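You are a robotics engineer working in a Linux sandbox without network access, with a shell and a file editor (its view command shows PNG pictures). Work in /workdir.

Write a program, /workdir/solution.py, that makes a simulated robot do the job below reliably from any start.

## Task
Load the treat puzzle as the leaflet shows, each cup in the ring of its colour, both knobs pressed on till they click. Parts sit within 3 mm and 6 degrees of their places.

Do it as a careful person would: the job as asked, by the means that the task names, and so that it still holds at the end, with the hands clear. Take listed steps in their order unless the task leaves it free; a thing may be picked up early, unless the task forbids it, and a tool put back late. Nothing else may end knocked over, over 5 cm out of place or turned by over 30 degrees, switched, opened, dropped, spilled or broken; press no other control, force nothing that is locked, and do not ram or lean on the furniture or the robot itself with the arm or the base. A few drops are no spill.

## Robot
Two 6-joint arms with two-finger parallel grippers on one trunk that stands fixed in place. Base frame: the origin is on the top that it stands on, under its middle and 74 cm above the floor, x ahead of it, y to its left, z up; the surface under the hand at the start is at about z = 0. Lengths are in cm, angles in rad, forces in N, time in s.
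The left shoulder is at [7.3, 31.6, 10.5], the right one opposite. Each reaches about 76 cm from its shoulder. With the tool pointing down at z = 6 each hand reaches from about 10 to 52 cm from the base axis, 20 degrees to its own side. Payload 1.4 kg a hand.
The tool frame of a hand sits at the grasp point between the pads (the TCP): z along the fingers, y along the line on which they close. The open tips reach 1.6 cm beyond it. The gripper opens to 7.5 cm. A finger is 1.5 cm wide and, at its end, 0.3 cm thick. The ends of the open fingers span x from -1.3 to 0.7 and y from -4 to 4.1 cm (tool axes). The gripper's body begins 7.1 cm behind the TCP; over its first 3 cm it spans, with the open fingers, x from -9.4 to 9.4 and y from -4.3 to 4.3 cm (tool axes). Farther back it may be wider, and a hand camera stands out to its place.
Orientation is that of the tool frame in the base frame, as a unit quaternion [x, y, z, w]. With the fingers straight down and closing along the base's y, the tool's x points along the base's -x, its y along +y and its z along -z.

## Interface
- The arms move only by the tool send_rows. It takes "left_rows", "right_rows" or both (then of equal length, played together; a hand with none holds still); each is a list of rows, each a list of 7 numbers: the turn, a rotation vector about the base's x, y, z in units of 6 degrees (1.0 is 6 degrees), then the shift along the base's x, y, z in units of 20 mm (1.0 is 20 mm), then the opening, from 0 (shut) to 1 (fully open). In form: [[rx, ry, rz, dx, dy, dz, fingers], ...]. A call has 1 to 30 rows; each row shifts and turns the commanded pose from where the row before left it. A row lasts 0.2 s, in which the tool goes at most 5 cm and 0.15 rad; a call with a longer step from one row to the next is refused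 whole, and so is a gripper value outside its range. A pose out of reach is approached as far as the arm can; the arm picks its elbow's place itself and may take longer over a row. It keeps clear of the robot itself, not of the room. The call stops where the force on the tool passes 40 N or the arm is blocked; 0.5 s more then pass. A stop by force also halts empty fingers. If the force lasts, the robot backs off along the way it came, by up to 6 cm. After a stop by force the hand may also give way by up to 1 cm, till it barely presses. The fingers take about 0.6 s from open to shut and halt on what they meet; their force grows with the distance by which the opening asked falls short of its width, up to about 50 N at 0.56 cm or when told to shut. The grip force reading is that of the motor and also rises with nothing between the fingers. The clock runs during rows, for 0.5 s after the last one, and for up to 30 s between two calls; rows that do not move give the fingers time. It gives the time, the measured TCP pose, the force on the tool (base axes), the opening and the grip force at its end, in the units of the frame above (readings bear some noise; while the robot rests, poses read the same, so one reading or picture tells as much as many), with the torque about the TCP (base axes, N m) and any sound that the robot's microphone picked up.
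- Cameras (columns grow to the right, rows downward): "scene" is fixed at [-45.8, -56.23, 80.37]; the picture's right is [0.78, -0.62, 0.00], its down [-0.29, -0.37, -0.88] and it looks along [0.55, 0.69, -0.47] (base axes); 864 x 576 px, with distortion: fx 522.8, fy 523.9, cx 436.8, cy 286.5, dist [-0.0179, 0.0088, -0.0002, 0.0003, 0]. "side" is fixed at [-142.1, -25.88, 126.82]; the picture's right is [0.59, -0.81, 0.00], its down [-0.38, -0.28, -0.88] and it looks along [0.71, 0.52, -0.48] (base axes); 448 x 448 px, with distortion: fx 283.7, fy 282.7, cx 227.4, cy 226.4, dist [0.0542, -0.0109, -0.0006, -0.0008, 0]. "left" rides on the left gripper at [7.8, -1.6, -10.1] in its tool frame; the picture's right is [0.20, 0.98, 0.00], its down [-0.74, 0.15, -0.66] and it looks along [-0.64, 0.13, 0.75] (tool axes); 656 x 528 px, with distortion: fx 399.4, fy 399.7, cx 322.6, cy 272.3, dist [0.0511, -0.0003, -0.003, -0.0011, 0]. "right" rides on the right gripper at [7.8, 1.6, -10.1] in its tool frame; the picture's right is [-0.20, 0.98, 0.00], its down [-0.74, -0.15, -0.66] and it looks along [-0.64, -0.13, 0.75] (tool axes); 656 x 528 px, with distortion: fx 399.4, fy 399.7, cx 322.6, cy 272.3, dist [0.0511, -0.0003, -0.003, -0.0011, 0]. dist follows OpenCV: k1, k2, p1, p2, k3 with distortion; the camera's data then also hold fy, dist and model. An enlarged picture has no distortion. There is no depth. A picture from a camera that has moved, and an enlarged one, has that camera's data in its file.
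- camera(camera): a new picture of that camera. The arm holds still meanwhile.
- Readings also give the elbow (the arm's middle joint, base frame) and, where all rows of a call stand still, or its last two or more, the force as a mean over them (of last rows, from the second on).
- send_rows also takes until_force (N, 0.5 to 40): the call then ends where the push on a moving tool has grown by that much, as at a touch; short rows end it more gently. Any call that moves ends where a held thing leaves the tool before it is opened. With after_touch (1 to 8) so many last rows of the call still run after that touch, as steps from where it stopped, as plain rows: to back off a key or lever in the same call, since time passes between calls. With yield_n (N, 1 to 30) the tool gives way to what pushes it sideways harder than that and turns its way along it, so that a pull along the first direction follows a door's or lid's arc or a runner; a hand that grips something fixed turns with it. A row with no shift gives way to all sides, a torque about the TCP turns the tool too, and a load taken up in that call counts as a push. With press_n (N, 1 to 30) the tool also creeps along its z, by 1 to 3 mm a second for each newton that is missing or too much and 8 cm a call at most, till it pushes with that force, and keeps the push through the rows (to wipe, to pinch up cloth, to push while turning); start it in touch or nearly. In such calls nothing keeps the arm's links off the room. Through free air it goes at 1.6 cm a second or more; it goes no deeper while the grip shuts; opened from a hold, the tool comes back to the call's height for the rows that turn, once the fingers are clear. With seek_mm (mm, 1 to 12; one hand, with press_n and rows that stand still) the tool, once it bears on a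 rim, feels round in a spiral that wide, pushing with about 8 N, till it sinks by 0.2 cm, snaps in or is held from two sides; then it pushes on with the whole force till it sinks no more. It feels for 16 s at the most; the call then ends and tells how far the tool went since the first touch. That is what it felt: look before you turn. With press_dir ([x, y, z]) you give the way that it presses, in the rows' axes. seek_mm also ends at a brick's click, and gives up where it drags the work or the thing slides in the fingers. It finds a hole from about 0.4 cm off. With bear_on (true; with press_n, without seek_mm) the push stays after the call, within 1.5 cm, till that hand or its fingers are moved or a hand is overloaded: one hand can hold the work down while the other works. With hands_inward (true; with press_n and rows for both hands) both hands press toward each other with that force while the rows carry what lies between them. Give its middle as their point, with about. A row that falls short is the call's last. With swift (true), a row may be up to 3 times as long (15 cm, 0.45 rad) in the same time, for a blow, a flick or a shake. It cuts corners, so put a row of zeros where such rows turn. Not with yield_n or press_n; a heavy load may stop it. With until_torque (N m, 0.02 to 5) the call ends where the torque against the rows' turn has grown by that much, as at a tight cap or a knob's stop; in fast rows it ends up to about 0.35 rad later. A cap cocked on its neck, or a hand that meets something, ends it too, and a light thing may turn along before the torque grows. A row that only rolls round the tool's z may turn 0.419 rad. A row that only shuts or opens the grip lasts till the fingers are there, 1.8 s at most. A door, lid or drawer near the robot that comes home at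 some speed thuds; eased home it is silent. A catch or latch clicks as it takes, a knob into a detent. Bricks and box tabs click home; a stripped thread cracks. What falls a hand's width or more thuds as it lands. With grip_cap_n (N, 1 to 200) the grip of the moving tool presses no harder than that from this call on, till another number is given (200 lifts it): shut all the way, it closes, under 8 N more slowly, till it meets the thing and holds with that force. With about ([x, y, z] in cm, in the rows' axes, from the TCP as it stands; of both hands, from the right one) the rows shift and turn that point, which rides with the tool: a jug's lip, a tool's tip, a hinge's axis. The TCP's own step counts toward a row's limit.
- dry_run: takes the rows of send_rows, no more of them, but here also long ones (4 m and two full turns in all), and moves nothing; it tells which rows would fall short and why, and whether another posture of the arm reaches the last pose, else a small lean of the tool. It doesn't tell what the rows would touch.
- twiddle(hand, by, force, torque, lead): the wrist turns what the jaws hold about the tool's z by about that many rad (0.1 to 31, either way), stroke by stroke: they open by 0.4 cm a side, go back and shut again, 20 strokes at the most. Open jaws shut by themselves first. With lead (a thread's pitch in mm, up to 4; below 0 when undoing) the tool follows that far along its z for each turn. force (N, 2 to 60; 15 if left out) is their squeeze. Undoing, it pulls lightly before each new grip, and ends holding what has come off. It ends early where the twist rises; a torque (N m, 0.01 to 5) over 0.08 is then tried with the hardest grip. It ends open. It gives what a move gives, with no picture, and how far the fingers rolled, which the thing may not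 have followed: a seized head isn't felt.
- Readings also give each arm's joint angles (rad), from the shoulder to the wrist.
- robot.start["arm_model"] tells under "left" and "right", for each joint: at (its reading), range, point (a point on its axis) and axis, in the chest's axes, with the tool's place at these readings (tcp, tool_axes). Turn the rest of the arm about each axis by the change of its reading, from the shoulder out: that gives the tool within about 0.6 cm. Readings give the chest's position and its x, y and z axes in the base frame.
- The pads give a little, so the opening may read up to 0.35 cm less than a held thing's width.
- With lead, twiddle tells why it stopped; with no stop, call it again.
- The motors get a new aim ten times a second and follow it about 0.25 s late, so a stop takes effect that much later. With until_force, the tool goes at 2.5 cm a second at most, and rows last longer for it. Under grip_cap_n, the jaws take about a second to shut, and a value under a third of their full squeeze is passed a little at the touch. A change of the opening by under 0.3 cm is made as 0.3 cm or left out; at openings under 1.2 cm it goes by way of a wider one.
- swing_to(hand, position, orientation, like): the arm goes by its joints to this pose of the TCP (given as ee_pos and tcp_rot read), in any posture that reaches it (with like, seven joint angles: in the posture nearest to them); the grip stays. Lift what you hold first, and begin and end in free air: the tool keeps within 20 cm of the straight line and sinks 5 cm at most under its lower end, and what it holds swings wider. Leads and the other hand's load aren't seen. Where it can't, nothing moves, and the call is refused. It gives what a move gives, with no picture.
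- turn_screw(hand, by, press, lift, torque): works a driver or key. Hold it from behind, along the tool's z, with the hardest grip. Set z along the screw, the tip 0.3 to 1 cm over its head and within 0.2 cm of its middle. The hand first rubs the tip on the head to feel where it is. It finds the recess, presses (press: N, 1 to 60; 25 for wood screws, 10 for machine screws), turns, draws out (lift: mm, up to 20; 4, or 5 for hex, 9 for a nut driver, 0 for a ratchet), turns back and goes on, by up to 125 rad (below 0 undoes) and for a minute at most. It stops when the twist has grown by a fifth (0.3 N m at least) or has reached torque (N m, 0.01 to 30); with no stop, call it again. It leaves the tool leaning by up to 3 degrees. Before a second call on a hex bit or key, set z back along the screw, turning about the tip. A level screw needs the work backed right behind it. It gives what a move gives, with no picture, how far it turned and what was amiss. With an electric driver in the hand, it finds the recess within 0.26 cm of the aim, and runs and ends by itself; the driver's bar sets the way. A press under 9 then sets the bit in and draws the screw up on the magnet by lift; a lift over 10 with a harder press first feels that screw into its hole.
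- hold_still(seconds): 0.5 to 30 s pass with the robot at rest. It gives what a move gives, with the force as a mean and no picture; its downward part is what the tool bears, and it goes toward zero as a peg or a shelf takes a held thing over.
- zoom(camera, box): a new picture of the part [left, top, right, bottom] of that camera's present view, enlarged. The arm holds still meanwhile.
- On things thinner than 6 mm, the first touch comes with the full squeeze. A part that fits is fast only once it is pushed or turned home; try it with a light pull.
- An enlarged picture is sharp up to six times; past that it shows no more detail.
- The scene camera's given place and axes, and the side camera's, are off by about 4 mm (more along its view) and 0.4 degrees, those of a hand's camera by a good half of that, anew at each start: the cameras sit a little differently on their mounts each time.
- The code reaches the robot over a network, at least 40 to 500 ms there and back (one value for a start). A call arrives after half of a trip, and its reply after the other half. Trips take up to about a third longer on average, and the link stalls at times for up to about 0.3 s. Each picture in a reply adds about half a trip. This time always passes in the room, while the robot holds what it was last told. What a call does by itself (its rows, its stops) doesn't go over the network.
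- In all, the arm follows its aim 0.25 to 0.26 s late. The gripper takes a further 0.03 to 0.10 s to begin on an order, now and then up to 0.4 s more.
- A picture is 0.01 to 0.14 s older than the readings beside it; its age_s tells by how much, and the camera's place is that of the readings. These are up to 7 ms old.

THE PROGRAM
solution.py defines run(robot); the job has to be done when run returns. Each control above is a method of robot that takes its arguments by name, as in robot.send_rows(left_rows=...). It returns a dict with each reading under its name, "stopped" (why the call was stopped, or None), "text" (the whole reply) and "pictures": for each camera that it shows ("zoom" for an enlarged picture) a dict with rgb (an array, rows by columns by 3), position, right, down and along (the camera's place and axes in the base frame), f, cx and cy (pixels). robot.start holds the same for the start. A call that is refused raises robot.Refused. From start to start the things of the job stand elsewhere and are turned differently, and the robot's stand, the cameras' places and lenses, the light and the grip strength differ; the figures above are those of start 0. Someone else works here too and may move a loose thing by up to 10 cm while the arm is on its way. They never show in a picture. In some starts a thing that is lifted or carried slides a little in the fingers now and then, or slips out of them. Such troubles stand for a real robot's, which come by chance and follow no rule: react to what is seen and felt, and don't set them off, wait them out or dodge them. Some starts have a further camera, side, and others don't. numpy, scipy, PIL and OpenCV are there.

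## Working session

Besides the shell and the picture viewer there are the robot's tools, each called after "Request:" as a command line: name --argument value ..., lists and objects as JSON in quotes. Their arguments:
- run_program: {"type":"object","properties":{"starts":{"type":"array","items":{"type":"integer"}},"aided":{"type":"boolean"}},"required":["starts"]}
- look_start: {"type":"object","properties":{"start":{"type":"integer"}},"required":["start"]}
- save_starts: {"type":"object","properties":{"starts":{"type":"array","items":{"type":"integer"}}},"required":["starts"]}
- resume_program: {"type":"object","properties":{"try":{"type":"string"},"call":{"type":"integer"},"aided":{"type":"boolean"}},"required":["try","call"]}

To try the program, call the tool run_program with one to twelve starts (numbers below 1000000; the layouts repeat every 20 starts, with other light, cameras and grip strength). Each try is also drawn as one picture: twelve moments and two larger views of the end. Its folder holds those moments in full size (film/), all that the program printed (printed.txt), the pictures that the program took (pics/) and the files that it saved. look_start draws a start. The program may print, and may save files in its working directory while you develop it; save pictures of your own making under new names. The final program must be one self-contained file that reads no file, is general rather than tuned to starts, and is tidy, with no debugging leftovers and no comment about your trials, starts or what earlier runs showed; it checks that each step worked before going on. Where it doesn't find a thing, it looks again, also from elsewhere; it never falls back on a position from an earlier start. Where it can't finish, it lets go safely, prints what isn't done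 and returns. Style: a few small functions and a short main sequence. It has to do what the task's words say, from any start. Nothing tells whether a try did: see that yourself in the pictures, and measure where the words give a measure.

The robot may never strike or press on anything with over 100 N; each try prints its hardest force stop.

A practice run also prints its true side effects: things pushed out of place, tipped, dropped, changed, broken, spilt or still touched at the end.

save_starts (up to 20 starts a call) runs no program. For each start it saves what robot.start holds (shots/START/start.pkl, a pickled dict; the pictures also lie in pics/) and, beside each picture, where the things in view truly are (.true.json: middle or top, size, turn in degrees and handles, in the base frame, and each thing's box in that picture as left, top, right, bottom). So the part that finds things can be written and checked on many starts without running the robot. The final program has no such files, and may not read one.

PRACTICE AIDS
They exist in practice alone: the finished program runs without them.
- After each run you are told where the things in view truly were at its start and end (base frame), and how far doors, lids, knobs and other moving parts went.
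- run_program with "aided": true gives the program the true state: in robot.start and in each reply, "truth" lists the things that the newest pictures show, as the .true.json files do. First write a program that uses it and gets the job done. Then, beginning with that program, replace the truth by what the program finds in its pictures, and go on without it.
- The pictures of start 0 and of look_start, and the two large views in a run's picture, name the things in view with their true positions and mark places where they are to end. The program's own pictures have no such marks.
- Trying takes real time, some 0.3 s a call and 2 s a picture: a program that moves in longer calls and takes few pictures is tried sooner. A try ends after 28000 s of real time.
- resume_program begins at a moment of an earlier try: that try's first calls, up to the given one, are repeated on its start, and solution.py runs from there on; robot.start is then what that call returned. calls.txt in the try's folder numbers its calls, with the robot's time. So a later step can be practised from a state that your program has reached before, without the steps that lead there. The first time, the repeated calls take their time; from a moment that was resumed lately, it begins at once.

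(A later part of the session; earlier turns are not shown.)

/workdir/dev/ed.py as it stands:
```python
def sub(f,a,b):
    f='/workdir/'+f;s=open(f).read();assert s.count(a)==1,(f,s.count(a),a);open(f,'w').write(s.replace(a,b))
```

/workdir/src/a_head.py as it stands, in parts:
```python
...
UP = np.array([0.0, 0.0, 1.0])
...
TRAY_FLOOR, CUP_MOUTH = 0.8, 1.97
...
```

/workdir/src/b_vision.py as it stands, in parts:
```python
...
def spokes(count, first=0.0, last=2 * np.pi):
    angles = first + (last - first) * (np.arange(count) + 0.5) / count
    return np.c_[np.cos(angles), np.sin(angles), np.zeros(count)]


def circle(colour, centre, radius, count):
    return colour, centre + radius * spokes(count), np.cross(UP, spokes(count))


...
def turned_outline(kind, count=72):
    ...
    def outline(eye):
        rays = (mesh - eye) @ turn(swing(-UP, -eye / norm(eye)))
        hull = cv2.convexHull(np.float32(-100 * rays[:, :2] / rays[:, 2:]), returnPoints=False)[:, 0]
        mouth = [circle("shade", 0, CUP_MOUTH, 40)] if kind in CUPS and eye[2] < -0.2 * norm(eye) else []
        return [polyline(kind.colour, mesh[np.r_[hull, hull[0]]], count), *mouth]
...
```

```bash
cd /workdir; cat src/d_arm.py src/e_table.py
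```

```text
# ---------------------------------------------------------------- an arm

class Setback(Exception):
    """A step did not work; it may be tried again."""


def lifted(tool):
    return shifted(tool, max(CARRY_HEIGHT - tool[2, 3], 0) * UP)


def line_round(foot, a, b):
    """A line from a to b that bends round an arm's foot, and its length up to each point."""
    line, radius = np.linspace(a, b, 100), min(apart(a, foot), apart(b, foot), 28)
    outward = (line - foot) * (1, 1, 0)
    line += outward * np.maximum(radius / norm(outward, axis=1, keepdims=True) - 1, 0)
    return line, np.r_[0, np.cumsum(norm(np.diff(line, axis=0), axis=1))]


class Arm:
    """Moves one arm. Poses are true ones: the readings' lean and sag are taken out."""

    def __init__(self, robot, hand):
        self.robot, self.hand = robot, hand
        self.error, self.sightings = np.zeros(3), 0     # lean along and across the arm, and sag
        self.lags = np.array([-FRICTION, FRICTION])     # how far each joint trails its aim, either way
        self.play = np.zeros(6)                         # where each aim stands between these lags
        self.opening, self.clicked = OPEN, False
        self.held, self.parking = None, None            # a part in tool axes, and the pose to put it down at
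        self.read(robot.start)
        self.mount, self.casts = camera_mount(robot.start["pictures"][hand], self.reading), []
        self.regain_aim()

    def read(self, reply):
        rotation = Rotation.from_quat(reply[f"{self.hand}_tcp_rot"]).as_matrix()
        self.reading = pose(reply[f"{self.hand}_ee_pos"], rotation)
        self.gap, self.posture = reply[f"{self.hand}_finger_gap"], reply[f"{self.hand}_joint angles"]
        self.force = np.array(reply[f"{self.hand}_wrist_force"])  #DEV
        self.clicked |= bool(re.search("heard:.*(click|snap)", reply["text"]))

    def corrected(self, frame, sign=1):
        lean = turn(heading(frame[:3, 3] - FOOT[self.hand]) * UP) @ (*self.error[:2], 0)
        return pose(frame[:3, 3] + sign * self.error[2] * UP, turn(sign * lean) @ frame[:3, :3])

    @property
    def tool(self):
        return self.corrected(self.reading)

    def leeway(self, tool):
        """How far the joint that is nearest to its limit is from it, in that pose."""
        joints = joints_at(self.hand, self.corrected(tool, -1))
        return min((joints[2] - 0.3) / 2, 2.8 - joints[2], *(WRIST_LIMITS - abs(joints[3:] - WRIST_MIDDLES)))

    def learn_level(self, base):
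        """The base lies level on the table, so the way it seems to lie shows the readings' error."""
        place = self.tool[:3, 3]
        lean = turn(-heading(place - FOOT[self.hand]) * UP) @ swing(base[:3, 2], UP)
        self.sightings += 1
        self.error += np.r_[lean[:2], apply(inv(base), place)[2] - place[2]] / min(self.sightings, 4)

    def look(self):
        picture = self.robot.camera(camera=self.hand)["pictures"][self.hand]
        keep(self)  #DEV
        return View(picture, self.tool, self.mount, self.casts, self.gap)

    def rows(self, aims):
        rows = [[*turn_between(a, b) / (6 * DEG), *(b - a)[:3, 3] / 2, self.opening / OPEN]
                for a, b in zip([self.aim, *aims], aims)]
        return {f"{self.hand}_rows": np.array(rows).tolist()}

    def send(self, aims, **options):
        limit = (self.lags[1] - self.lags[0]) / 2
        for change in np.diff([joints_at(self.hand, aim) for aim in (self.aim, *aims)], axis=0):
            self.play = np.clip(self.play + change, -limit, limit)
        for first in range(0, len(aims), 30):
            batch = aims[first:first + 30]
            reply = self.robot.send_rows(**self.rows(batch), **options)
            self.read(reply)
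            self.aim = batch[-1]
            trouble = reply["stopped"] or ("out of reach" in reply["text"]) * "out of reach"
            if self.held and ("left the tool" in trouble or self.gap < self.held.kind.width - 1.2):
                trouble, self.held = f"the {self.held.kind.name} has slipped", None
            if trouble:
                self.regain_aim()
                raise Setback(trouble)

    def regain_aim(self):
        """Rows are relative; after a stop only a swing to where the arm is makes its aim known again."""
        self.aim = self.reading
        with suppress(self.robot.Refused):
            self.read(self.robot.swing_to(
                hand=self.hand, position=self.aim[:3, 3].tolist(), like=list(self.posture),
                orientation=Rotation.from_matrix(self.aim[:3, :3]).as_quat().tolist()))

    def check_free(self):
        strain(self)  #DEV
        if norm((self.aim - self.reading)[:3, 3]) > 2.5:
            self.regain_aim()
            raise Setback("something is in the hand's way")

    def path(self, stops, pace):
        """Aims that lead from stop to stop, the hand turning the way its wrist allows."""
        aims = [self.aim]
        for stop in stops:
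            a, b = aims[-1], in_reach(self.hand, self.corrected(stop, -1))
            change = joints_at(self.hand, b) - joints_at(self.hand, a)
            spin = change[0] - change[5]
            rest = turn_vector(a[:3, :3].T @ turn(-spin * UP) @ b[:3, :3])
            line, lengths = line_round(FOOT[self.hand], a[:3, 3], b[:3, 3])
            count = int(max(lengths[-1] / 2.5, (abs(spin) + norm(rest)) / 0.12) / pace) + 1
            for k in np.arange(1, count + 1) / count:
                place = [np.interp(k * lengths[-1], lengths, coordinate) for coordinate in line.T]
                aims.append(in_reach(self.hand, pose(place, turn(k * spin * UP) @ a[:3, :3] @ turn(k * rest))))
        return aims[1:]

    def can_pass(self, *stops):
        aims = self.path((lifted(self.tool), *stops), 1)
        aims = [aims[round(k)] for k in np.linspace(0, len(aims) - 1, min(len(aims), 30))]
        return "fall short" not in self.robot.dry_run(**self.rows(aims))["text"]

    def move(self, *stops, pace=1.0):
        self.send(self.path(stops, pace))
        self.check_free()

    def travel(self, goal, opening=None):
        """Rises, and goes to over the goal."""
        if self.tool[2, 3] < CARRY_HEIGHT - 1:
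            self.move(lifted(self.tool), pace=0.6)
        self.opening = opening or self.opening
        self.move(lifted(self.tool), lifted(goal))

    def nudge(self, shift, twist):
        """Makes a small move, with the aim going further by what the joints' friction takes."""
        now, aim = joints_at(self.hand, self.reading), joints_at(self.hand, self.aim)
        limit, lead = (self.lags[1] - self.lags[0]) / 2, shift

        def led(share):
            return pose(self.aim[:3, 3] + share * lead, turn(share * twist) @ self.aim[:3, :3])

        for _ in range(30):
            push = self.play + joints_at(self.hand, led(1)) - aim
            miss = shift - (tool_at(self.hand, now + push - np.clip(push, -limit, limit)) - self.reading)[:3, 3]
            if norm(miss * (1, 1, 0.3)) < 0.015:
                break
            lead = lead + 0.7 * miss
        count = 2 + int(norm(lead) / 0.3 + norm(twist) / 0.04)
        self.send([led(np.sin(np.pi / 2 * k / count)) for k in range(1, count + 1)])
        then = joints_at(self.hand, self.reading)
        lags = np.clip(joints_at(self.hand, self.aim) - then, -3 * FRICTION, 3 * FRICTION)
        self.lags += 0.1 * (lags - self.lags) * (np.outer((-1, 1), then - now) > 0.003)

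    def settle(self, goal, within=0.07, tries=5):
        """Brings the fingertips to a nearby pose as exactly as asked."""
        goal = self.corrected(goal, -1)
        for _ in range(tries):
            twist = turn_between(self.reading, goal)
            twist *= norm(twist) > 0.015
            shift = apply(goal, TIP * UP) - self.reading[:3, 3] - TIP * turn(twist) @ self.reading[:3, 2]
            if norm(shift * (1, 1, 0.4)) < within and not twist.any():
                return
            self.nudge(shift * (0.8 if norm(shift) < 0.2 else 1), twist)
            self.check_free()

    def lower(self, goal, step=0.3):
        """Goes down to the goal in short steps, or till something bears the hand. Rims and posts may guide it."""
        free, stalls, top = self.aim, 0, self.tool[2, 3]
        while (height := (self.tool - goal)[2, 3]) > 0.08:
            if top - self.tool[2, 3] > 0.7:
                goal = shifted(self.tool, -height * UP)
            self.settle(shifted(goal, max(height - step, 0) * UP), within=0, tries=1)
            say("     lower", 10 * (self.tool - goal)[:3, 3], self.force, 10 * (self.aim - self.reading)[:3, 3])  #DEV
            if height - (self.tool - goal)[2, 3] > 0.3 * min(step, height):
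                free, stalls = self.aim, 0
            elif (stalls := stalls + 1) == 3:
                return self.send([free] * 2)

    def press(self, forces, **options):
        """Pushes along the fingers with one force after the other, till a click is heard."""
        for force in forces:
            if self.held and not self.clicked:
                with suppress(Setback):
                    self.send([self.aim] * 6, press_n=force, **options)
                say("   press", force, options, self.tool[:3, 3].round(2).tolist(), self.force, self.clicked)  #DEV
        self.regain_aim()

    def open(self, opening):
        self.opening, self.held = min(opening, OPEN), None
        self.send([self.aim] * 2)

    def shut(self, squeeze):
        self.opening = 0.0
        self.send([self.aim] * 3, grip_cap_n=squeeze)


# ---------------------------------------------------------------- what lies where

@dataclass(eq=False)
class Thing:
    kind: Kind
    pose: np.ndarray

    @property
    def middle(self):
        return apply(self.pose, self.kind.height / 2 * UP)

    @property
    def lean(self):
        return np.arctan2(norm(self.pose[:2, 2]), self.pose[2, 2])

    @property
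    def fallen(self):
        return self.lean > 35 * DEG

    def points(self):
        return apply(self.pose, mesh_of(self.kind))

    def pieces(self):
        """Its points in convex groups."""
        along = mesh_of(self.kind)[:, 0]
        groups = (abs(along) <= BONE_NECK, along >= BONE_NECK, along <= -BONE_NECK)
        return [self.points()[group] for group in groups if group.any()]

    def pillars(self):
        """Upright cylinders (x, y, radius, top) that together cover it."""
        discs = [(0, 0, self.kind.width / 2)]
        if self.kind is BONE:
            discs = ([(x, 0, BONE_SHAFT) for x in range(-8, 9, 2)]
                     + [(x, y, 1.8) for x in (-9.3, 9.3) for y in (-1.6, 1.6)])
        top = self.points()[:, 2].max()
        return [(*apply(self.pose, (x, y, self.kind.height / 2))[:2], radius, top) for x, y, radius in discs]


def rings(base, colours=RINGS):
    return [Thing(RING, base @ pose((*RINGS[colour], PLATE_TOP))) for colour in colours if colour in RINGS]


def off_ring(view, kind, base):
    """The view without the ring of a cup's own colour, against which its edge does not show."""
    return view.without(rings(base, [kind.colour]))


class Table:
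    """What the cameras have shown so far."""

    def __init__(self):
        self.base, self.done = None, 0      # the base's pose, and how many steps are done
        self.base_lost = True
        self.middle = np.array([WORK_FRONT - 10, 0.0, 0.0])
        self.loose, self.vacated = [], []   # parts still to fit, and parts as they stood when taken
        self.failures = []                  # the tool's poses at setbacks
        self.unseen = self.grid(13)         # the places that the present round of searching has left

    def fitted(self, base):
        return [Thing(kind, base @ pose(seat)) for kind, seat in STEPS[:self.done]]

    def of_kind(self, kind, near=None, within=2.5):
        return [thing for thing in self.loose
                if thing.kind is kind and (near is None or apart(thing.middle, near) < within)]

    def grid(self, step):
        """Places all over the work area, apart from those where the robot stands."""
        places = [np.array([x, y, 2.0]) for x in np.arange(50, 0, -step)
                  for y in self.middle[1] + step * np.arange(-(42 // step), 42 // step + 1)]
        return [place for place in places if all(apart(place, foot) > 7 for foot in (*FOOT.values(), 0))]

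    def on_base(self, thing):
        return (abs(apply(inv(self.base), thing.middle)[:2]) < PLATE_HALF).all()

    def match_base(self, view, guess, slack, reach):
        """Matches the base as it looks with the parts fitted so far."""
        fitted = self.fitted(np.eye(4))
        pillars = np.reshape([pillar for thing in fitted for pillar in thing.pillars()], (-1, 4))

        def outline(eye):
            covered = any(thing.kind is BONE for thing in fitted)
            return [(colour, points[(seen := in_sight(points, eye, pillars))], tangents[seen])
                    for colour, points, tangents in base_outline(eye) + (cover_outline(eye) if covered else [])]
        return view.match(outline, guess, slack, reach)

    def note_base(self, arm, view):
        """The base's pose as this picture shows it, or None."""
        if np.sum(view.mask("teal") * view.clear) < 3000:
            return None
        matches = []
        for guess, least in [(guess_base(view), 80)] + [(self.base, 45)] * (self.base is not None):
            match = self.match_base(view, guess, slack(1 if arm.sightings else 3, 3, 1, 1), 45)
            say("   base", match.hits, round(float(match.share), 2))  #DEV
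            matches += [match] * int(match.hits > least and match.share > 0.55)
        if not matches:
            return None
        best = max(matches, key=lambda match: match.hits)
        if best.hits > 180 or (best.hits > 110 and not arm.sightings):
            arm.learn_level(best.pose)
        base = view.correct(arm.tool) @ best.pose
        if self.base is None:
            self.middle = base[:3, 3]
            self.unseen = self.grid(13)
        self.base, self.base_lost = pose((*base[:2, 3], 0), turn(heading(base[:, 0]) * UP)), False
        return base

    def loose_in(self, view, base):
        """The parts in a picture that are not fitted yet; one may have dropped into the next seat."""
        kind, seat = STEPS[self.done]
        expected = [Thing(kind, base @ pose(seat)), *self.of_kind(BONE)]
        matches = [(off_ring(view, thing.kind, base).match(outline_of(thing.kind), thing.pose, slack(3, 3, 1, 1), 32),
                    thing.kind) for thing in expected]
        matches = [(match, kind) for match, kind in matches if match.share > 0.55]
        for kind in KINDS[KINDS.index(kind):]:
            matches += [(match, kind) for match in find(view, off_ring(view, kind, base), kind)]
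        seen = []
        for match, kind in sorted(matches, key=lambda pair: -pair[0].share):
            thing = Thing(kind, match.pose)
            distance = norm(thing.middle - view.camera[:3, 3])
            known = seen + [other for other in self.fitted(base) if other.kind is kind]
            if (match.hits > (20 if kind in CUPS and self.on_base(thing) else 36)
                    and -1.5 < thing.middle[2] < 8 and distance < 40
                    and all(norm(thing.middle - other.middle) > 0.06 * distance for other in known)):
                seen.append(thing)
        return seen

    def note(self, arm, view):
        """Takes in all that a picture shows, and gives the base's pose in it, or None."""
        base = self.note_base(arm, view)
        if self.base is None:
            return None
        seen = self.loose_in(view, self.base if base is None else base)

        def outdated(old):
            return (any(new.kind is old.kind and (old.kind in (BONE, *CUPS) or apart(new.middle, old.middle) < 2.5)
                        for new in seen)
                    or old.kind is not BONE and view.shows(old.middle))

        self.loose = [old for old in self.loose if not outdated(old)] + seen
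        self.unseen = [place for place in self.unseen if not view.shows(place)]
        say("   seen", arm.hand, " ".join(f"{t.kind.name[:4]}{t.pose[:3, 3].round(1)}" + (f"L{t.pose[2, 2]:.2f}" * int(t.pose[2, 2] < .99)) for t in seen))  #DEV
        return base

    def pillars(self, but=None):
        """All that the hand could run into, as upright cylinders (x, y, radius, top)."""
        rim = np.array([(1, 1, 0), (-1, 1, 0), (-1, -1, 0), (1, -1, 0), (1, 1, 0)]) * (np.r_[PLATE_HALF, 0] - 2)
        discs = [(place, 2, PLATE_TOP) for place in polyline("", rim, 40)[1]]
        discs += [((x, 0, 0), POST_RADIUS, POST_TOP) for x in (-POST_X, POST_X)]
        things = self.loose + self.fitted(self.base) + rings(self.base)
        return np.array([(*apply(self.base, place)[:2], radius, top) for place, radius, top in discs]
                        + [pillar for thing in things if thing is not but for pillar in thing.pillars()])

    def spots_for(self, thing):
        """Free, level poses in which it can be put down: where parts as wide have stood."""
        stood = self.vacated + [thing] * (thing.kind is BONE and not self.on_base(thing))
        spots = [old.pose @ pose((along, 0, 0)) for old in stood if old.kind.width > thing.kind.width - 0.3
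                 for along in ((-6, -3, 0, 3, 6) if old.kind is BONE else (0,))]
        return [spot for spot in spots[:5 if thing.kind is BONE else 10]
                if clearance(Thing(thing.kind, spot).points(), self.pillars(but=thing)) > 0.7]
```

```bash
cd /workdir; cat src/f_plan.py src/g_look.py src/h_steps.py
```

```text
# ---------------------------------------------------------------- choosing a grip

@dataclass
class Carry:
    """A way to move a thing: the tool's poses to take it and to put it, as (cost, pose), the best first."""
    thing: Thing
    arm: Arm
    takes: list
    puts: list
    extra: float
    direct: bool = True     # to its seat

    @property
    def cost(self):
        return self.takes[0][0] + self.puts[0][0] + self.extra


@cache
def gripper_points(opening):
    """Points all over the fingers and the underside of the gripper's body, in tool axes."""
    points = [(x, y, -7.1) for x in np.linspace(-9.4, 9.4, 15) for y in np.linspace(-4.3, 4.3, 7)]
    for z in np.linspace(-6, TIP, 12):
        edge, thickness = -0.62 - 0.88 * (TIP - z), np.interp(z, FINGER[:3, 2], FINGER[:3, 1])
        points += [(edge + k * (0.7 - edge), side * (opening / 2 + k * thickness), z)
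                   for k in np.linspace(0, 1, 6) for side in (-1, 1)]
    return np.array(points)


def clearance(points, pillars):
    aside = norm(points[:, None, :2] - pillars[:, :2], axis=2) - pillars[:, 2]
    return np.maximum(aside, 2 * (points[:, None, 2] - pillars[:, 3])).min()


def awkwardness(arm, tool, kind, pillars):
    """How near a pose comes to the joints' limits, to other things and to unknown ground beyond them."""
    room = min(arm.leeway(tool), arm.leeway(shifted(tool, 4.5 * UP)))
    points = apply(tool, gripper_points(kind.opening))
    if room < 0.04 or points[:, 2].min() < -1.5:
        return np.inf
    pillars = pillars[norm(pillars[:, :2] - apply(tool, TIP * UP)[:2], axis=1) > 1]
    beyond = (points[:, 0] - 0.6 * points[:, 2]).max() - max(pillars[:, 0].max(), tool[0, 3], WORK_FRONT)
    return (10 * max(1.2 - clearance(points, pillars), 0) ** 2 + 30 * max(0.35 - room, 0) ** 2
            + 0.3 * max(beyond - 1, 0) + 0.15 * abs(joints_at(arm.hand, tool)[5]))


def rated(table, arm, thing, tools, facing=None):
    """The tool poses that are in reach, as (cost, pose), the best first."""
    options, pillars = [], table.pillars(but=thing)
    for tool in tools:
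        cost = awkwardness(arm, tool, thing.kind, pillars)
        cost += sum(apart(old[:3, 3], tool[:3, 3]) < 3 and norm(turn_between(old, tool)) < 0.3
                    for old in table.failures)
        if facing is not None:
            cost += 0.04 * (facing - tool[:3, 3])[:2] @ tool[:2, 0]
        if cost < np.inf:
            options.append((cost, tool))
    return sorted(options, key=lambda option: option[0])


def all_round(frame, grip, kind):
    return [frame @ pose(rotation=turn(spin * DEG * UP)) @ grip for spin in range(0, 360, 180 if kind is BONE else 15)]


def pads_at(place, bearing, tilt):
    return pose(place, hand_turn(bearing, tilt)) @ pose((PAD - TIP) * UP)


def carries(table, arms, thing, goal):
    """The ways to take a standing thing to a goal."""
    kind, tilts = thing.kind, np.array([0, -8, -16, -24, -31, 8, 16]) * DEG
    offsets = (-3.7, -5.2, 0, 3) if kind is BONE else (0,)      # at the first, the camera sees both holes
    for arm, tilt, offset in product(arms, tilts, offsets):
        grip = pads_at((offset, 0, kind.tips + PAD + 0.55 * abs(tilt)), 0, tilt)
        takes = rated(table, arm, thing, all_round(thing.pose, grip, kind))
        puts = takes and rated(table, arm, thing, all_round(goal, grip, kind), table.base[:3, 3])
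        if puts:
            yield Carry(thing, arm, takes, puts, 10 * tilt ** 2 + 0.1 * abs(offset - offsets[0]))


def relays(table, arms, thing, goal):
    """The ways to put a thing down where it can be taken on to its goal."""
    for spot in table.spots_for(thing):
        onward = [carry.cost for carry in carries(table, arms, Thing(thing.kind, spot), goal)]
        if onward and apart(spot[:3, 3], thing.middle) > 2:
            for carry in carries(table, arms, thing, spot):
                yield replace(carry, extra=carry.extra + min(onward) + 1, direct=False)


def tipped_puts(table, arm, thing, take, tilt):
    """The rated poses to put a fallen thing down with the hand at another tilt: on its foot, or on its side."""
    put = pads_at((0, 0, 0), 0, tilt)
    tipped = Thing(thing.kind, put @ inv(take) @ thing.pose)
    put, lean = shifted(put, -tipped.points()[:, 2].min() * UP), tipped.lean / DEG
    if not (lean < 35 or 85 < lean < 112):
        return []
    tools = [tool for spot in table.spots_for(thing) for tool in all_round(spot, put, thing.kind)[::2]]
    if tipped.fallen:       # the wrist can lean over its top end only if that does not point away from the arm
        tools = [tool for tool in tools
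                 if (tool @ inv(take) @ thing.pose)[:2, 2] @ (tool[:3, 3] - FOOT[arm.hand])[:2] < (5 if tilt else -15)]
    extra = 6 + abs(lean - min(thing.lean / DEG, 100)) / 15 if tipped.fallen else (lean / 18) ** 2
    return [(cost + extra, tool) for cost, tool in rated(table, arm, thing, tools)]


def rightings(table, arms, thing):
    """The ways to tip a fallen thing back: the hand takes it leaning one way and puts it leaning the other."""
    tilts = np.array([0, -0.5, 0.5, -0.8, 0.8, -1, 1]) * (45 if thing.kind in CUPS else 37) * DEG
    spins = np.arange(0, 360, 20) * DEG if thing.lean > 170 * DEG else [0]
    for arm, side, tilt in product(arms, (0, np.pi), tilts):
        bearing = heading(thing.pose[:, 2]) + side
        takes = rated(table, arm, thing, [pads_at(thing.middle + 0.1 * UP, bearing + spin, tilt) for spin in spins])
        for other in tilts[tilts * tilt <= 0]:
            if takes and (puts := tipped_puts(table, arm, thing, takes[0][1], other)):
                yield Carry(thing, arm, takes, puts, tilt ** 2 + other ** 2, direct=False)


# ---------------------------------------------------------------- looking round

class Stuck(Exception):
    """The job cannot be finished."""


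class Bench:
    """Both arms and what they know of the table."""

    def __init__(self, robot):
        self.arms, self.table = {hand: Arm(robot, hand) for hand in FOOT}, Table()
        self.arm = self.arms["left"]        # the one at work

    def rest(self, hand):
        arm, bearing = self.arms[hand], np.sign(FOOT[hand][1]) * 35 * DEG
        tool = pose(FOOT[hand] + turn(bearing * UP) @ (22, 0, LOOKOUT_HEIGHT), hand_turn(bearing))
        if norm((tool - arm.tool)[:3, 3]) > 3:
            arm.travel(tool)

    def use(self, hand):
        """Gives an arm, with the other one out of its way."""
        self.rest("left" if hand == "right" else "right")
        self.arm = self.arms[hand]
        return self.arm


def lookouts(table, arm, place, aside):
    """Poses over the work area from which a hand's camera sees a place."""
    for distance, angle, tilt in product((4, 12, 20), (0, 0.6, -0.6, 1.2, -1.2), (0, -15 * DEG)):
        bearing = heading(place - FOOT[arm.hand]) + aside + angle
        spot = (*place[:2], LOOKOUT_HEIGHT) - turn(bearing * UP) @ (distance, 0, 0)
        tool = pose(spot, hand_turn(bearing, tilt))
        if (13 < spot[0] < WORK_FRONT and abs(spot - table.middle)[1] < 36 and apart(spot, FOOT[arm.hand]) > 17
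                and (distance > 4 or not tilt) and arm.leeway(tool) > 0.06):
            yield tool


def look_at(bench, place, aside=0.0, hands=tuple(FOOT)):
    for hand in sorted(hands, key=lambda hand: apart(place, FOOT[hand])):
        for tool in islice(lookouts(bench.table, bench.arms[hand], place, aside), 5):
            arm = bench.use(hand)
            if arm.can_pass(tool):
                arm.travel(tool, OPEN)
                say("LOOK", hand, place[:2], tool[:2, 3])  #DEV
                return bench.table.note(arm, arm.look())


def search(bench, name, found, near):
    """Looks over the table from near to far, and again from other sides, till found() holds."""
    table, asides = bench.table, [0.0, 0.0, 0.5, -0.5]
    while not found():
        if not table.unseen:
            table.unseen, asides = table.grid(6), asides[1:]
            if not asides:
                raise Stuck(f"no {name} found")
        place = table.unseen.pop(np.argmin([apart(place, near) for place in table.unseen]))
        look_at(bench, place, asides[0])


def find_base(bench):
    """Finds the base, and shows it to each hand so that both know which way is level."""
    table = bench.table
    search(bench, "base", lambda: not table.base_lost, table.middle)
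    for hand, aside in product(FOOT, (0, 0.4, -0.4)):
        if not bench.arms[hand].sightings:
            look_at(bench, table.base[:3, 3], aside, [hand])


# ---------------------------------------------------------------- taking and putting down

def choose(bench, options):
    """The best carry that the arm can really go, with the tool's poses to take and to put."""
    def first(rated_tools, passes):
        return next((tool for cost, tool in rated_tools[:10] if cost < rated_tools[0][0] + 4 and passes(tool)), None)

    for carry in sorted(options, key=lambda carry: carry.cost)[:10]:
        arm = bench.use(carry.arm.hand)
        here = first(carry.takes, lambda tool: arm.can_pass(*down_to(tool)))
        if here is not None:
            there = first(carry.puts, lambda tool: arm.can_pass(lifted(here), *down_to(tool)))
            if there is not None:
                say("PLAN", carry.thing.kind.name, carry.direct, arm.hand, round(carry.cost, 1), "tilt", round(np.arcsin(here[2, 0]) / DEG), here[:3, 3], round(heading(-here[:, 0]) / DEG), there[:3, 3], round(heading(-there[:, 0]) / DEG))  #DEV
                return carry, here, there


def down_to(tool):
    """The way down to a pose, and on by as much as the cameras may shift it toward the robot."""
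    return lifted(tool), tool, shifted(tool, (-0.5, 0, -0.3))


def spun_like(frame, like, kind):
    """The same pose of a part, turned about its own axis till its y runs as the other's does."""
    spin = heading(frame[:3, :3].T @ like[:3, 1]) - np.pi / 2
    return frame @ pose(rotation=turn((np.round(spin / np.pi) * np.pi if kind is BONE else spin) * UP))


def hover(table, arm, thing, tool):
    """Goes over a thing and looks at it again, as it may have been moved."""
    arm.travel(tool, thing.kind.opening)
    table.note(arm, arm.look())
    if thing in table.loose:
        table.loose.remove(thing)
    near = table.of_kind(thing.kind, thing.middle)
    if not near:
        raise Setback(f"the {thing.kind.name} is not where it was seen")
    return min(near, key=lambda other: apart(other.middle, thing.middle))


def take(table, arm, thing, tool):
    kind, grip = thing.kind, inv(spun_like(thing.pose, tool, thing.kind)) @ tool
    planned = awkwardness(arm, tool, kind, table.pillars(but=thing))
    thing = hover(table, arm, thing, tool)
    thing.pose = spun_like(thing.pose, tool, kind)
    if (awkwardness(arm, thing.pose @ grip, kind, table.pillars(but=thing)) > planned + 3
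            or norm(turn_between(tool, thing.pose @ grip)) > 15 * DEG or not arm.can_pass(thing.pose @ grip)):
        raise Setback(f"the {kind.name} needs another grip")
    for height in (kind.height - kind.tips + 0.9, 0.3):
        arm.settle(shifted(thing.pose @ grip, height * UP), within=0.15)
        match = off_ring(arm.look(), kind, table.base).match(outline_of(kind), thing.pose, slack(0.5, 1, 0.4, 0.4))
        say("   pick", 10 * (match.pose - thing.pose)[:3, 3], match.hits, round(match.share, 2))  #DEV
        if match.share < 0.45:
            raise Setback(f"the {kind.name} has moved")
        thing.pose = match.pose
    arm.settle(thing.pose @ grip, within=0.1, tries=2)
    say("   open", 10 * (arm.tool - thing.pose @ grip)[:3, 3], arm.gap)  #DEV
    arm.shut(kind.squeeze)
    say("   shut", 10 * (arm.tool - thing.pose @ grip)[:3, 3], arm.gap)  #DEV
    if abs(arm.gap - kind.width) > 0.6:
        raise Setback(f"the fingers missed the {kind.name}")
    held = inv(arm.tool) @ thing.pose
    squared = pose(held[:3, 3] * (1, 0, 1), turn(swing(held[:3, 1], np.eye(3)[1])) @ held[:3, :3])
    arm.held, arm.parking = Thing(kind, squared), arm.tool
    table.loose.remove(thing)
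    if thing.lean < 4 * DEG and not table.on_base(thing):
        table.vacated.append(thing)
    arm.move(shifted(arm.tool, UP), pace=0.2)


def put_down(arm):
    """Lowers the held part till it stands: at its parking place, or as near to it as the arm gets."""
    with suppress(Setback):
        arm.travel(arm.parking)
        arm.settle(shifted(arm.parking, 0.8 * UP), within=0.3)
    if arm.held:
        with suppress(Setback):
            arm.lower(shifted(arm.tool, (TIP - arm.tool[2, 3]) * UP))


def let_go(arm):
    arm.open(arm.gap + 1.1)
    arm.move(lifted(arm.tool), pace=0.3)
    arm.open(OPEN)


# ---------------------------------------------------------------- fitting a part

def in_hand(arm):
    if not arm.held:
        raise Setback("the part has slipped")
    return Thing(arm.held.kind, arm.tool @ arm.held.pose)


def survey(table, arm, seat):
    """From over the seat, measures how the part lies in the fingers, and gives the base's pose."""
    view, part, expected = arm.look(), in_hand(arm), apply(table.base, seat)
    kept = view.match(outline_of(part.kind), part.pose, slack(0.3, 0.5, 0.05, 0.05), 5)
    slid = view.match(outline_of(part.kind), part.pose, np.array([DEG, 8 * DEG, DEG, 0.5, 0.05, 0.7]), 32)
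    best = slid if slid.share > 0.5 and slid.hits > 1.4 * kept.hits + 3 else kept
    say("   held", 10 * (inv(part.pose) @ best.pose)[:3, 3], turn_vector((inv(part.pose) @ best.pose)[:3, :3]) / DEG, kept.hits, slid.hits, round(best.share, 2), "SLID" * (best is slid))  #DEV
    if best.share < 0.3:
        raise Setback(f"the {part.kind.name} has turned in the fingers")
    arm.held.pose = inv(view.tool) @ best.pose
    base = table.note(arm, view.without([in_hand(arm)]))
    table.base_lost = base is None
    if table.base_lost or apart(apply(base, seat), expected) > 3:
        raise Setback("the base is not where it was seen")
    if table.of_kind(part.kind, apply(base, seat)):
        raise Setback(f"a {part.kind.name} is in the way")
    return base


def sight(table, view, base, part, doubt=1):
    """The base's pose in a picture from close by."""
    match = table.match_base(view.without([part]), base, doubt * slack(0.5, 0.7, 0.3, 0.3), 20)
    say("   sight", match.hits, round(match.share, 2), 10 * (match.pose - base)[:3, 3])  #DEV
    if match.hits < 25 or match.share < 0.4:
        raise Setback("the base has moved")
    return match.pose


def offset(part, goal):
    """The part's pose in the frame of its goal."""
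    return inv(spun_like(goal, part.pose, part.kind)) @ part.pose


def tool_for(arm, goal):
    """The tool's pose that brings the held part to the goal."""
    return spun_like(goal, arm.tool, arm.held.kind) @ inv(arm.held.pose)


def line_up(table, arm, base, seat):
    """Brings the held part right over its seat, just clear of the rim or post."""
    over = pose(seat + (arm.held.kind.entry + 0.3) * UP)
    arm.settle(tool_for(arm, base @ shifted(over, 0.3 * UP)), within=0.15)
    for attempt in range(8):
        base = sight(table, arm.look(), base, in_hand(arm))
        truth_check(in_hand(arm), base)  #DEV
        miss = offset(in_hand(arm), base @ over)[:3, 3]
        say("   miss", 10 * miss)  #DEV
        if norm(miss * (1, 1, 0.2)) < 0.08 + 0.01 * attempt:
            return base
        arm.settle(tool_for(arm, base @ over), within=0.06)
    raise Setback(f"the {arm.held.kind.name} does not line up")


def insert(table, arm, base, seat):
    """Lowers the lined-up part into its seat, and tells whether it is home."""
    kind, goal = arm.held.kind, base @ pose(seat)
    arm.clicked = False
    arm.lower(tool_for(arm, goal))
    if kind.profile is not TREAT_PROFILE and offset(in_hand(arm), goal)[2, 3] > 0.6 * kind.entry:
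        arm.press([10], seek_mm=5)
    if kind is KNOB:
        arm.press([12, 16, 20, 24, 27, 30, 30, 30])
        if not arm.clicked and offset(in_hand(arm), goal)[2, 3] < 0.4:
            raise Stuck("the knob is down but has not clicked")
        return arm.clicked
    miss = offset(in_hand(arm), sight(table, arm.look(), base, in_hand(arm)) @ pose(seat))[:3, 3]
    say("   seated?", 10 * miss)  #DEV
    return norm(miss[:2]) < 0.3 and miss[2] < min(0.8 * kind.entry, 0.4)


def confirm(table, arm, kind, seat):
    """Sees that the part has stayed in its seat."""
    view = arm.look()
    base = sight(table, view, table.base, Thing(kind, table.base @ pose(seat)), 3)
    match = off_ring(view, kind, base).match(outline_of(kind), base @ pose(seat), slack(0.5, 1, 0.3, 0.03), 8)
    say("RESULT", kind.name, 10 * (inv(base @ pose(seat)) @ match.pose)[:3, 3], match.hits, round(match.share, 2))  #DEV
    truth_check(Thing(kind, match.pose), base)  #DEV
    if match.share < 0.4 or apart(match.pose[:3, 3], apply(base, seat)) > 0.4:
        raise Setback(f"the {kind.name} has not stayed in its seat")


def fit(table, arm, seat, tool):
    kind = arm.held.kind
    for _ in range(2):
        arm.travel(tool)
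        base = line_up(table, arm, survey(table, arm, seat), seat)
        if insert(table, arm, base, seat):
            with suppress(Setback):
                let_go(arm)
            return None if kind is KNOB else confirm(table, arm, kind, seat)
    raise Setback(f"the {kind.name} does not go in")


# ---------------------------------------------------------------- the job

def clear_hand(arm):
    """Puts back what the hand still holds, and lifts it clear."""
    if arm.held:
        put_down(arm)
    let_go(arm)


def attempt(bench, kind, seat):
    """Fits a known part and gives True, or else brings one to where it can be fitted from."""
    table, arms, goal = bench.table, bench.arms.values(), bench.table.base @ pose(seat)
    things = [thing for thing in table.of_kind(kind) if table.on_base(thing)] or table.of_kind(kind)
    direct = [carry for thing in things if not thing.fallen for carry in carries(table, arms, thing, goal)]
    detours = (carry for thing in things
               for carry in (rightings(table, arms, thing) if thing.fallen else relays(table, arms, thing, goal)))
    plan = choose(bench, [carry for carry in direct if carry.cost < 3]) or choose(bench, [*direct, *detours])
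    if not plan:
        table.loose = [thing for thing in table.loose if thing not in things]
        raise Setback(f"no way to take the {kind.name}")
    carry, here, there = plan
    take(table, carry.arm, carry.thing, here)
    if carry.direct:
        fit(table, carry.arm, seat, there)
    else:
        carry.arm.parking = there
    return carry.direct


def fill(bench, kind, seat):
    """Does one step of the leaflet."""
    table = bench.table
    near = next((old.middle for old in table.vacated if old.kind is kind), None)
    for again in range(ATTEMPTS):
        try:
            if again:
                clear_hand(bench.arm)
                near = bench.arm.tool[:3, 3]
                table.unseen = table.grid(13)
                table.note(bench.arm, bench.arm.look())
            if table.base_lost:
                find_base(bench)
            search(bench, kind.name, lambda: table.of_kind(kind), table.middle if near is None else near)
            if attempt(bench, kind, seat):
                return
        except (Setback, bench.arm.robot.Refused) as setback:
            say("SETBACK", setback)  #DEV
            print(f"Trying again: {setback}")
            table.failures.append(bench.arm.tool)
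    raise Stuck(f"the {kind.name} could not be fitted")


def run(robot):
    robot = _Spy(robot)  #DEV
    bench = Bench(robot)
    try:
        for kind, seat in STEPS:
            fill(bench, kind, seat)
            bench.table.done += 1
        print("The puzzle is loaded.")
    except Stuck as reason:
        print(f"Stopped: {reason}. Not fitted:", ", ".join(kind.name for kind, _ in STEPS[bench.table.done:]))
    for hand, arm in bench.arms.items():
        with suppress(Setback, robot.Refused):
            clear_hand(arm)
            bench.rest(hand)
```

```bash
cd /workdir; cat dev/hooks.py dev/c2.py dev/build.sh dev/ed.py dev/f.sh; cat dev/e9.py dev/rr.py; ls; ls runs* | tail -30
```

```text
# ================= dev hooks
import pickle as _pk, time as _time
np.set_printoptions(precision=1,suppress=True,linewidth=200)
_L=[];_TR={};_T=[0];_N=[0]
def say(*a):
    with open('log.txt','a') as f: print(f'#{_N[0]} {_T[0]:.0f}s',*a,file=f)
class _Spy:
    def __init__(s,r): s._r=r; s.start=r.start; s.Refused=r.Refused; s._tr(r.start)
    def _tr(s,r):
        t=r.get('truth')
        if t: _TR['now']=[x for x in (t['things'] if isinstance(t,dict) else t) if 'yaw' in x]
    def __getattr__(s,n):
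        f=getattr(s._r,n)
        def g(**k):
            _N[0]+=1
            try: r=f(**k)
            except s._r.Refused as e: say('REFUSED',n,e); raise
            _T[0]=r.get('t',_T[0]); s._tr(r)
            if n not in('camera','zoom','dry_run'):
                x=[l for l in r['text'].split('\n') if not l.startswith(('t:','left_','right_','chest','left joints','right joints','stops so far'))]
                if x or r['stopped']: say('NOTE',n,[l[:110] for l in x])
            if n=='dry_run' and 'fall short' in r['text']: say('DRY',r['text'][:130])
            return r
        return g
def strain(arm):
    d=(arm.aim-arm.reading)[:3,3]
    if norm(d)>1.5: say('   STRAIN',10*d,arm.force)
_K=[]
def keep(arm):
    _K.append(dict(n=_N[0],hand=arm.hand,tool=arm.tool,mount=arm.mount,gap=arm.gap,truth=_TR.get('now'),held=arm.held and (arm.held.kind.name,arm.held.pose.copy())));_pk.dump(_K,open('keep.pkl','wb'))
def truth_check(part,base):
    T=_TR.get('now') or []
    b=[t for t in T if t['name']=='puzzle base'];key='hiding' if 'cup' in part.kind.name else part.kind.name
    c=[t for t in T if key in t['name']]
    if b and c:
        B=pose([*b[0]['centre'][:2],0],turn(UP*b[0]['yaw']*DEG));m=apply(inv(base),part.middle)
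        t=min(c,key=lambda t:norm(apply(inv(B),t['centre'])-m));say('      truth: est-true mm',10*(m-apply(inv(B),t['centre'])),'tilt',t['tilt'],'base',b[0]['centre'][:2],b[0]['yaw'])
from rr import *
K=runviews('016_start9');kd=CUPS[0];o=turned_outline(kd);ims=[]
def best(v,mid):
    ms=[]
    for lean in [(0,0,0),(np.pi,0,0),*1.8*spokes(8)]:
        g=pose(mid,turn(lean))@pose(-1.9*UP);m=v.match(o,g,slack(12,0,1,1),32);ms.append(m)
    return ms
ns=(377,411,458,392,533)
for n in ns:
    v=view(K[n]);mid=blobs(v,'red',2.1,2.7)[0];ms=best(v,mid);m=ms[1];print(n,[(m.hits,round(float(m.pose[2,2]),1)) for m in ms])
    for r in(20,12,8): 
        for sl in(12,1): print('   ',r,sl,v.match(o,pose(mid,turn((np.pi,0,0)))@pose(-1.9*UP),slack(sl,0,1,1),r).hits,end='')
    print()
    c=v.project(apply(m.pose,[(0,0,1.9)]))[0];im=overlay(v,[(o,m.pose)],sc=3);ims.append(crop(im,c*3,190))
cv2.imwrite('/tmp/a.png',mont(ims,5,ns))
#!/bin/bash
# usage: build.sh [extra files...]  -> solution.py ; without extras: final build
cd /workdir
if [ $# = 0 ]; then cat src/[a-y]_*.py | grep -v '#DEV$' > solution.py; else cat src/[a-y]_*.py "$@" > solution.py; fi
python3 -m py_compile solution.py
def sub(f,a,b):
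    f='/workdir/'+f;s=open(f).read();assert s.count(a)==1,(f,s.count(a),a);open(f,'w').write(s.replace(a,b))
#!/bin/bash
awk -v a=$2 -v b=$3 '{n=substr($1,2)+0; if(n>=a&&n<=b)print}' /workdir/runs/$1/log.txt | cut -c1-200
from e4 import *
import time
def ev(run):
    out=[];K=runviews(run);marks=[int(l.split()[0][1:]) for l in open(f'/workdir/runs/{run}/log.txt') if 'RESULT' in l or ('press' in l and 'True' in l)]
    seenl={int(l.split()[0][1:]):l for l in open(f'/workdir/runs/{run}/log.txt') if ' seen ' in l and 'SETB' not in l}
    B=None
    for n,k in K.items():
        if k['held'] or n not in seenl: continue
        v=view(k);tb=Table();tb.done=min(13,sum(m<n for m in marks))
        if np.sum(v.mask('teal')*v.clear)>3000:
            m=max([tb.match_base(v,g,slack(2,3,1,1),45) for g in [guess_base(v)]+[B]*(B is not None)],key=lambda m:m.hits)
            if m.hits>60 and m.share>.6: B=m.pose
        if B is None: continue
        tb.base=B;t0=time.time();s=tb.loose_in(v,B);dt=time.time()-t0
        old=len(re.findall(r'\[',seenl[n]))
        if any(t.pose[2,2]<.97 for t in s) or len(s)!=old: out.append(f"{run[4:]} {n} {dt:.1f}s old {old} new {len(s)} "+" ".join(f"{t.kind.name[:4]}{t.pose[:3, 3].round(1)}L{t.pose[2, 2]:.2f}" for t in s if t.pose[2,2]<.97 or t.kind.name[:4] not in seenl[n]))
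    return out
if __name__=='__main__':
  with mp.Pool(2) as p: print('\n'.join(sum(p.map(ev,sys.argv[1:] or RUNS),[])))
from util import *
import os
def runviews(d):
    d='/workdir/runs/'+d
    K=pickle.load(open(d+'/keep.pkl','rb'));fs=[f for f in sorted(glob.glob(d+'/pics/*.png'),key=lambda f:int(os.path.basename(f).split('_')[0])) if not os.path.basename(f).startswith('000')]
    fs=[f for f in fs if f.endswith(('left.png','right.png'))]
    for k,f in zip(K,fs): k['f']=f
    return {k['n']:k for k in K if 'f' in k}
@cache
def casts(d,h):
    W=[];fs=sorted(glob.glob(d+f'/*_{h}.png'))
    for f in fs[::max(1,len(fs)//9)]:
        a=cv2.imread(f)[:250:3,::3,::-1].reshape(-1,3)/255;p=a[(a.min(1)>.79*a.max(1))&(a.max(1)>.4)]
        if len(p)>100: w=np.median(p,0);W.append(w/w.mean())
    return W
def view(k): return View(load(k['f']),k['tool'],k['mount'],list(casts(os.path.dirname(k['f']),k['hand'])),k['gap'])
def kind(n): return [k for k in KINDS if k.name==n][0]
__pycache__
dev
pics
runs
shots
solution.py
src
start0
v
004_start16
004_start2
005_start10
006_start15
006_start7
007_start1
007_start13
007_start8
008_start8
009_start8
010_start8
011_start1
011_start8
012_start1
012_start2
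012_start8
012_start9
013_start8
013_start9
014_start9
015_start13
015_start17
015_start3
015_start7
016_start0
016_start19
016_start4
016_start5
016_start6
016_start9
```

```bash
cd /workdir/dev; python3 - <<'E'
from ed import sub
sub('src/b_vision.py','''def circle(colour, centre, radius, count):
    return colour, centre + radius * spokes(count), np.cross(UP, spokes(count))''','''def circle(colour, centre, radius, count, facing=UP):
    return colour, centre + radius * spokes(count), np.cross(facing, spokes(count))''')
sub('src/b_vision.py','circle("shade", 0, CUP_MOUTH, 40)','circle("shade", 0, CUP_MOUTH, 40, -UP)')
E
cat util.py | head -30; ./build.sh dev/hooks.py; python3 c2.py
```

```text
import S,cv2,json,glob,pickle,numpy as np
from S import *
from scipy.optimize import least_squares
from mont import mont
from vis0 import load,draw
from data import rundata,tpose
np.set_printoptions(precision=2,suppress=True,linewidth=170)
def campose(p): return pose(p['position'],Rotation.from_matrix(np.array([p['right'],p['down'],p['along']]).T).as_matrix())
def bgr(v): return np.ascontiguousarray((v.rgb[...,::-1]*255).clip(0,255).astype(np.uint8))
def overlay(v,items,im=None,sc=1):
    if im is None:
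        im=bgr(v);cs,_=cv2.findContours(np.uint8(v.clear),cv2.RETR_LIST,1);cv2.drawContours(im,cs,-1,(255,128,0))
        im=cv2.resize(im,None,fx=sc,fy=sc,interpolation=cv2.INTER_CUBIC)
    for o,T in items:
        P,px,n,off,found,inv_=v.observe(o,T,3);ok=found&inv_&(abs(off)<1.5)
        draw(im,px[~ok],(0,0,255),sc);draw(im,px[ok],(255,255,255) if o is not S.bone_outline else (0,160,0),sc)
    return im
def crop(im,c,w):
    return cv2.getRectSubPix(im,(2*w,2*w),(float(round(c[0]))+.5,float(round(c[1]))+.5))
def rectify(v,T,z,x0,x1,y0,y1,sc,grid=True):
    X,Y=np.meshgrid(np.arange(x0,x1,1/sc),np.arange(y0,y1,1/sc))
    im=v.sample(bgr(v),v.project(apply(T,np.dstack([X,Y,0*X+z]))))
    if grid:
      for x in range(int(np.ceil(x0)),int(x1)+1):
        cv2.putText(im,str(x),(int((x-x0)*sc),12),0,.4,(0,0,255))
        for y in range(int(np.ceil(y0)),int(y1)+1): cv2.drawMarker(im,(round((x-x0)*sc),round((y-y0)*sc)),(0,0,255),0,5)
    return im
377 [(70, 1.0), (92, -1.0), (33, -0.3), (43, -0.4), (47, -0.4), (42, -0.4), (38, -0.3), (81, -0.9), (50, -0.2), (39, -0.2)]
    20 12 97    20 1 99    12 12 97    12 1 100    8 12 92    8 1 98
411 [(71, 1.0), (80, -1.0), (43, -0.4), (48, -0.4), (45, -0.4), (40, -0.3), (34, -0.3), (41, -0.2), (36, -0.3), (45, -0.3)]
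    20 12 81    20 1 86    12 12 57    12 1 86    8 12 87    8 1 85
458 [(62, 1.0), (93, -1.0), (58, -0.3), (44, -0.4), (45, -0.5), (40, -0.4), (50, -0.3), (40, -0.2), (38, -0.2), (59, -0.7)]
    20 12 79    20 1 95    12 12 98    12 1 99    8 12 100    8 1 102
392 [(54, 1.0), (67, -1.0), (44, -0.4), (48, -0.4), (36, -0.4), (40, -0.3), (39, -0.2), (34, -0.2), (40, -0.3), (33, -0.3)]
    20 12 70    20 1 86    12 12 72    12 1 86    8 12 76    8 1 85
533 [(72, 1.0), (111, -1.0), (34, -0.4), (26, -0.3), (32, -0.4), (61, -0.9), (40, -0.3), (34, -0.4), (42, -0.4), (33, -0.6)]
    20 12 111    20 1 109    12 12 111    12 1 108    8 12 111    8 1 109
```

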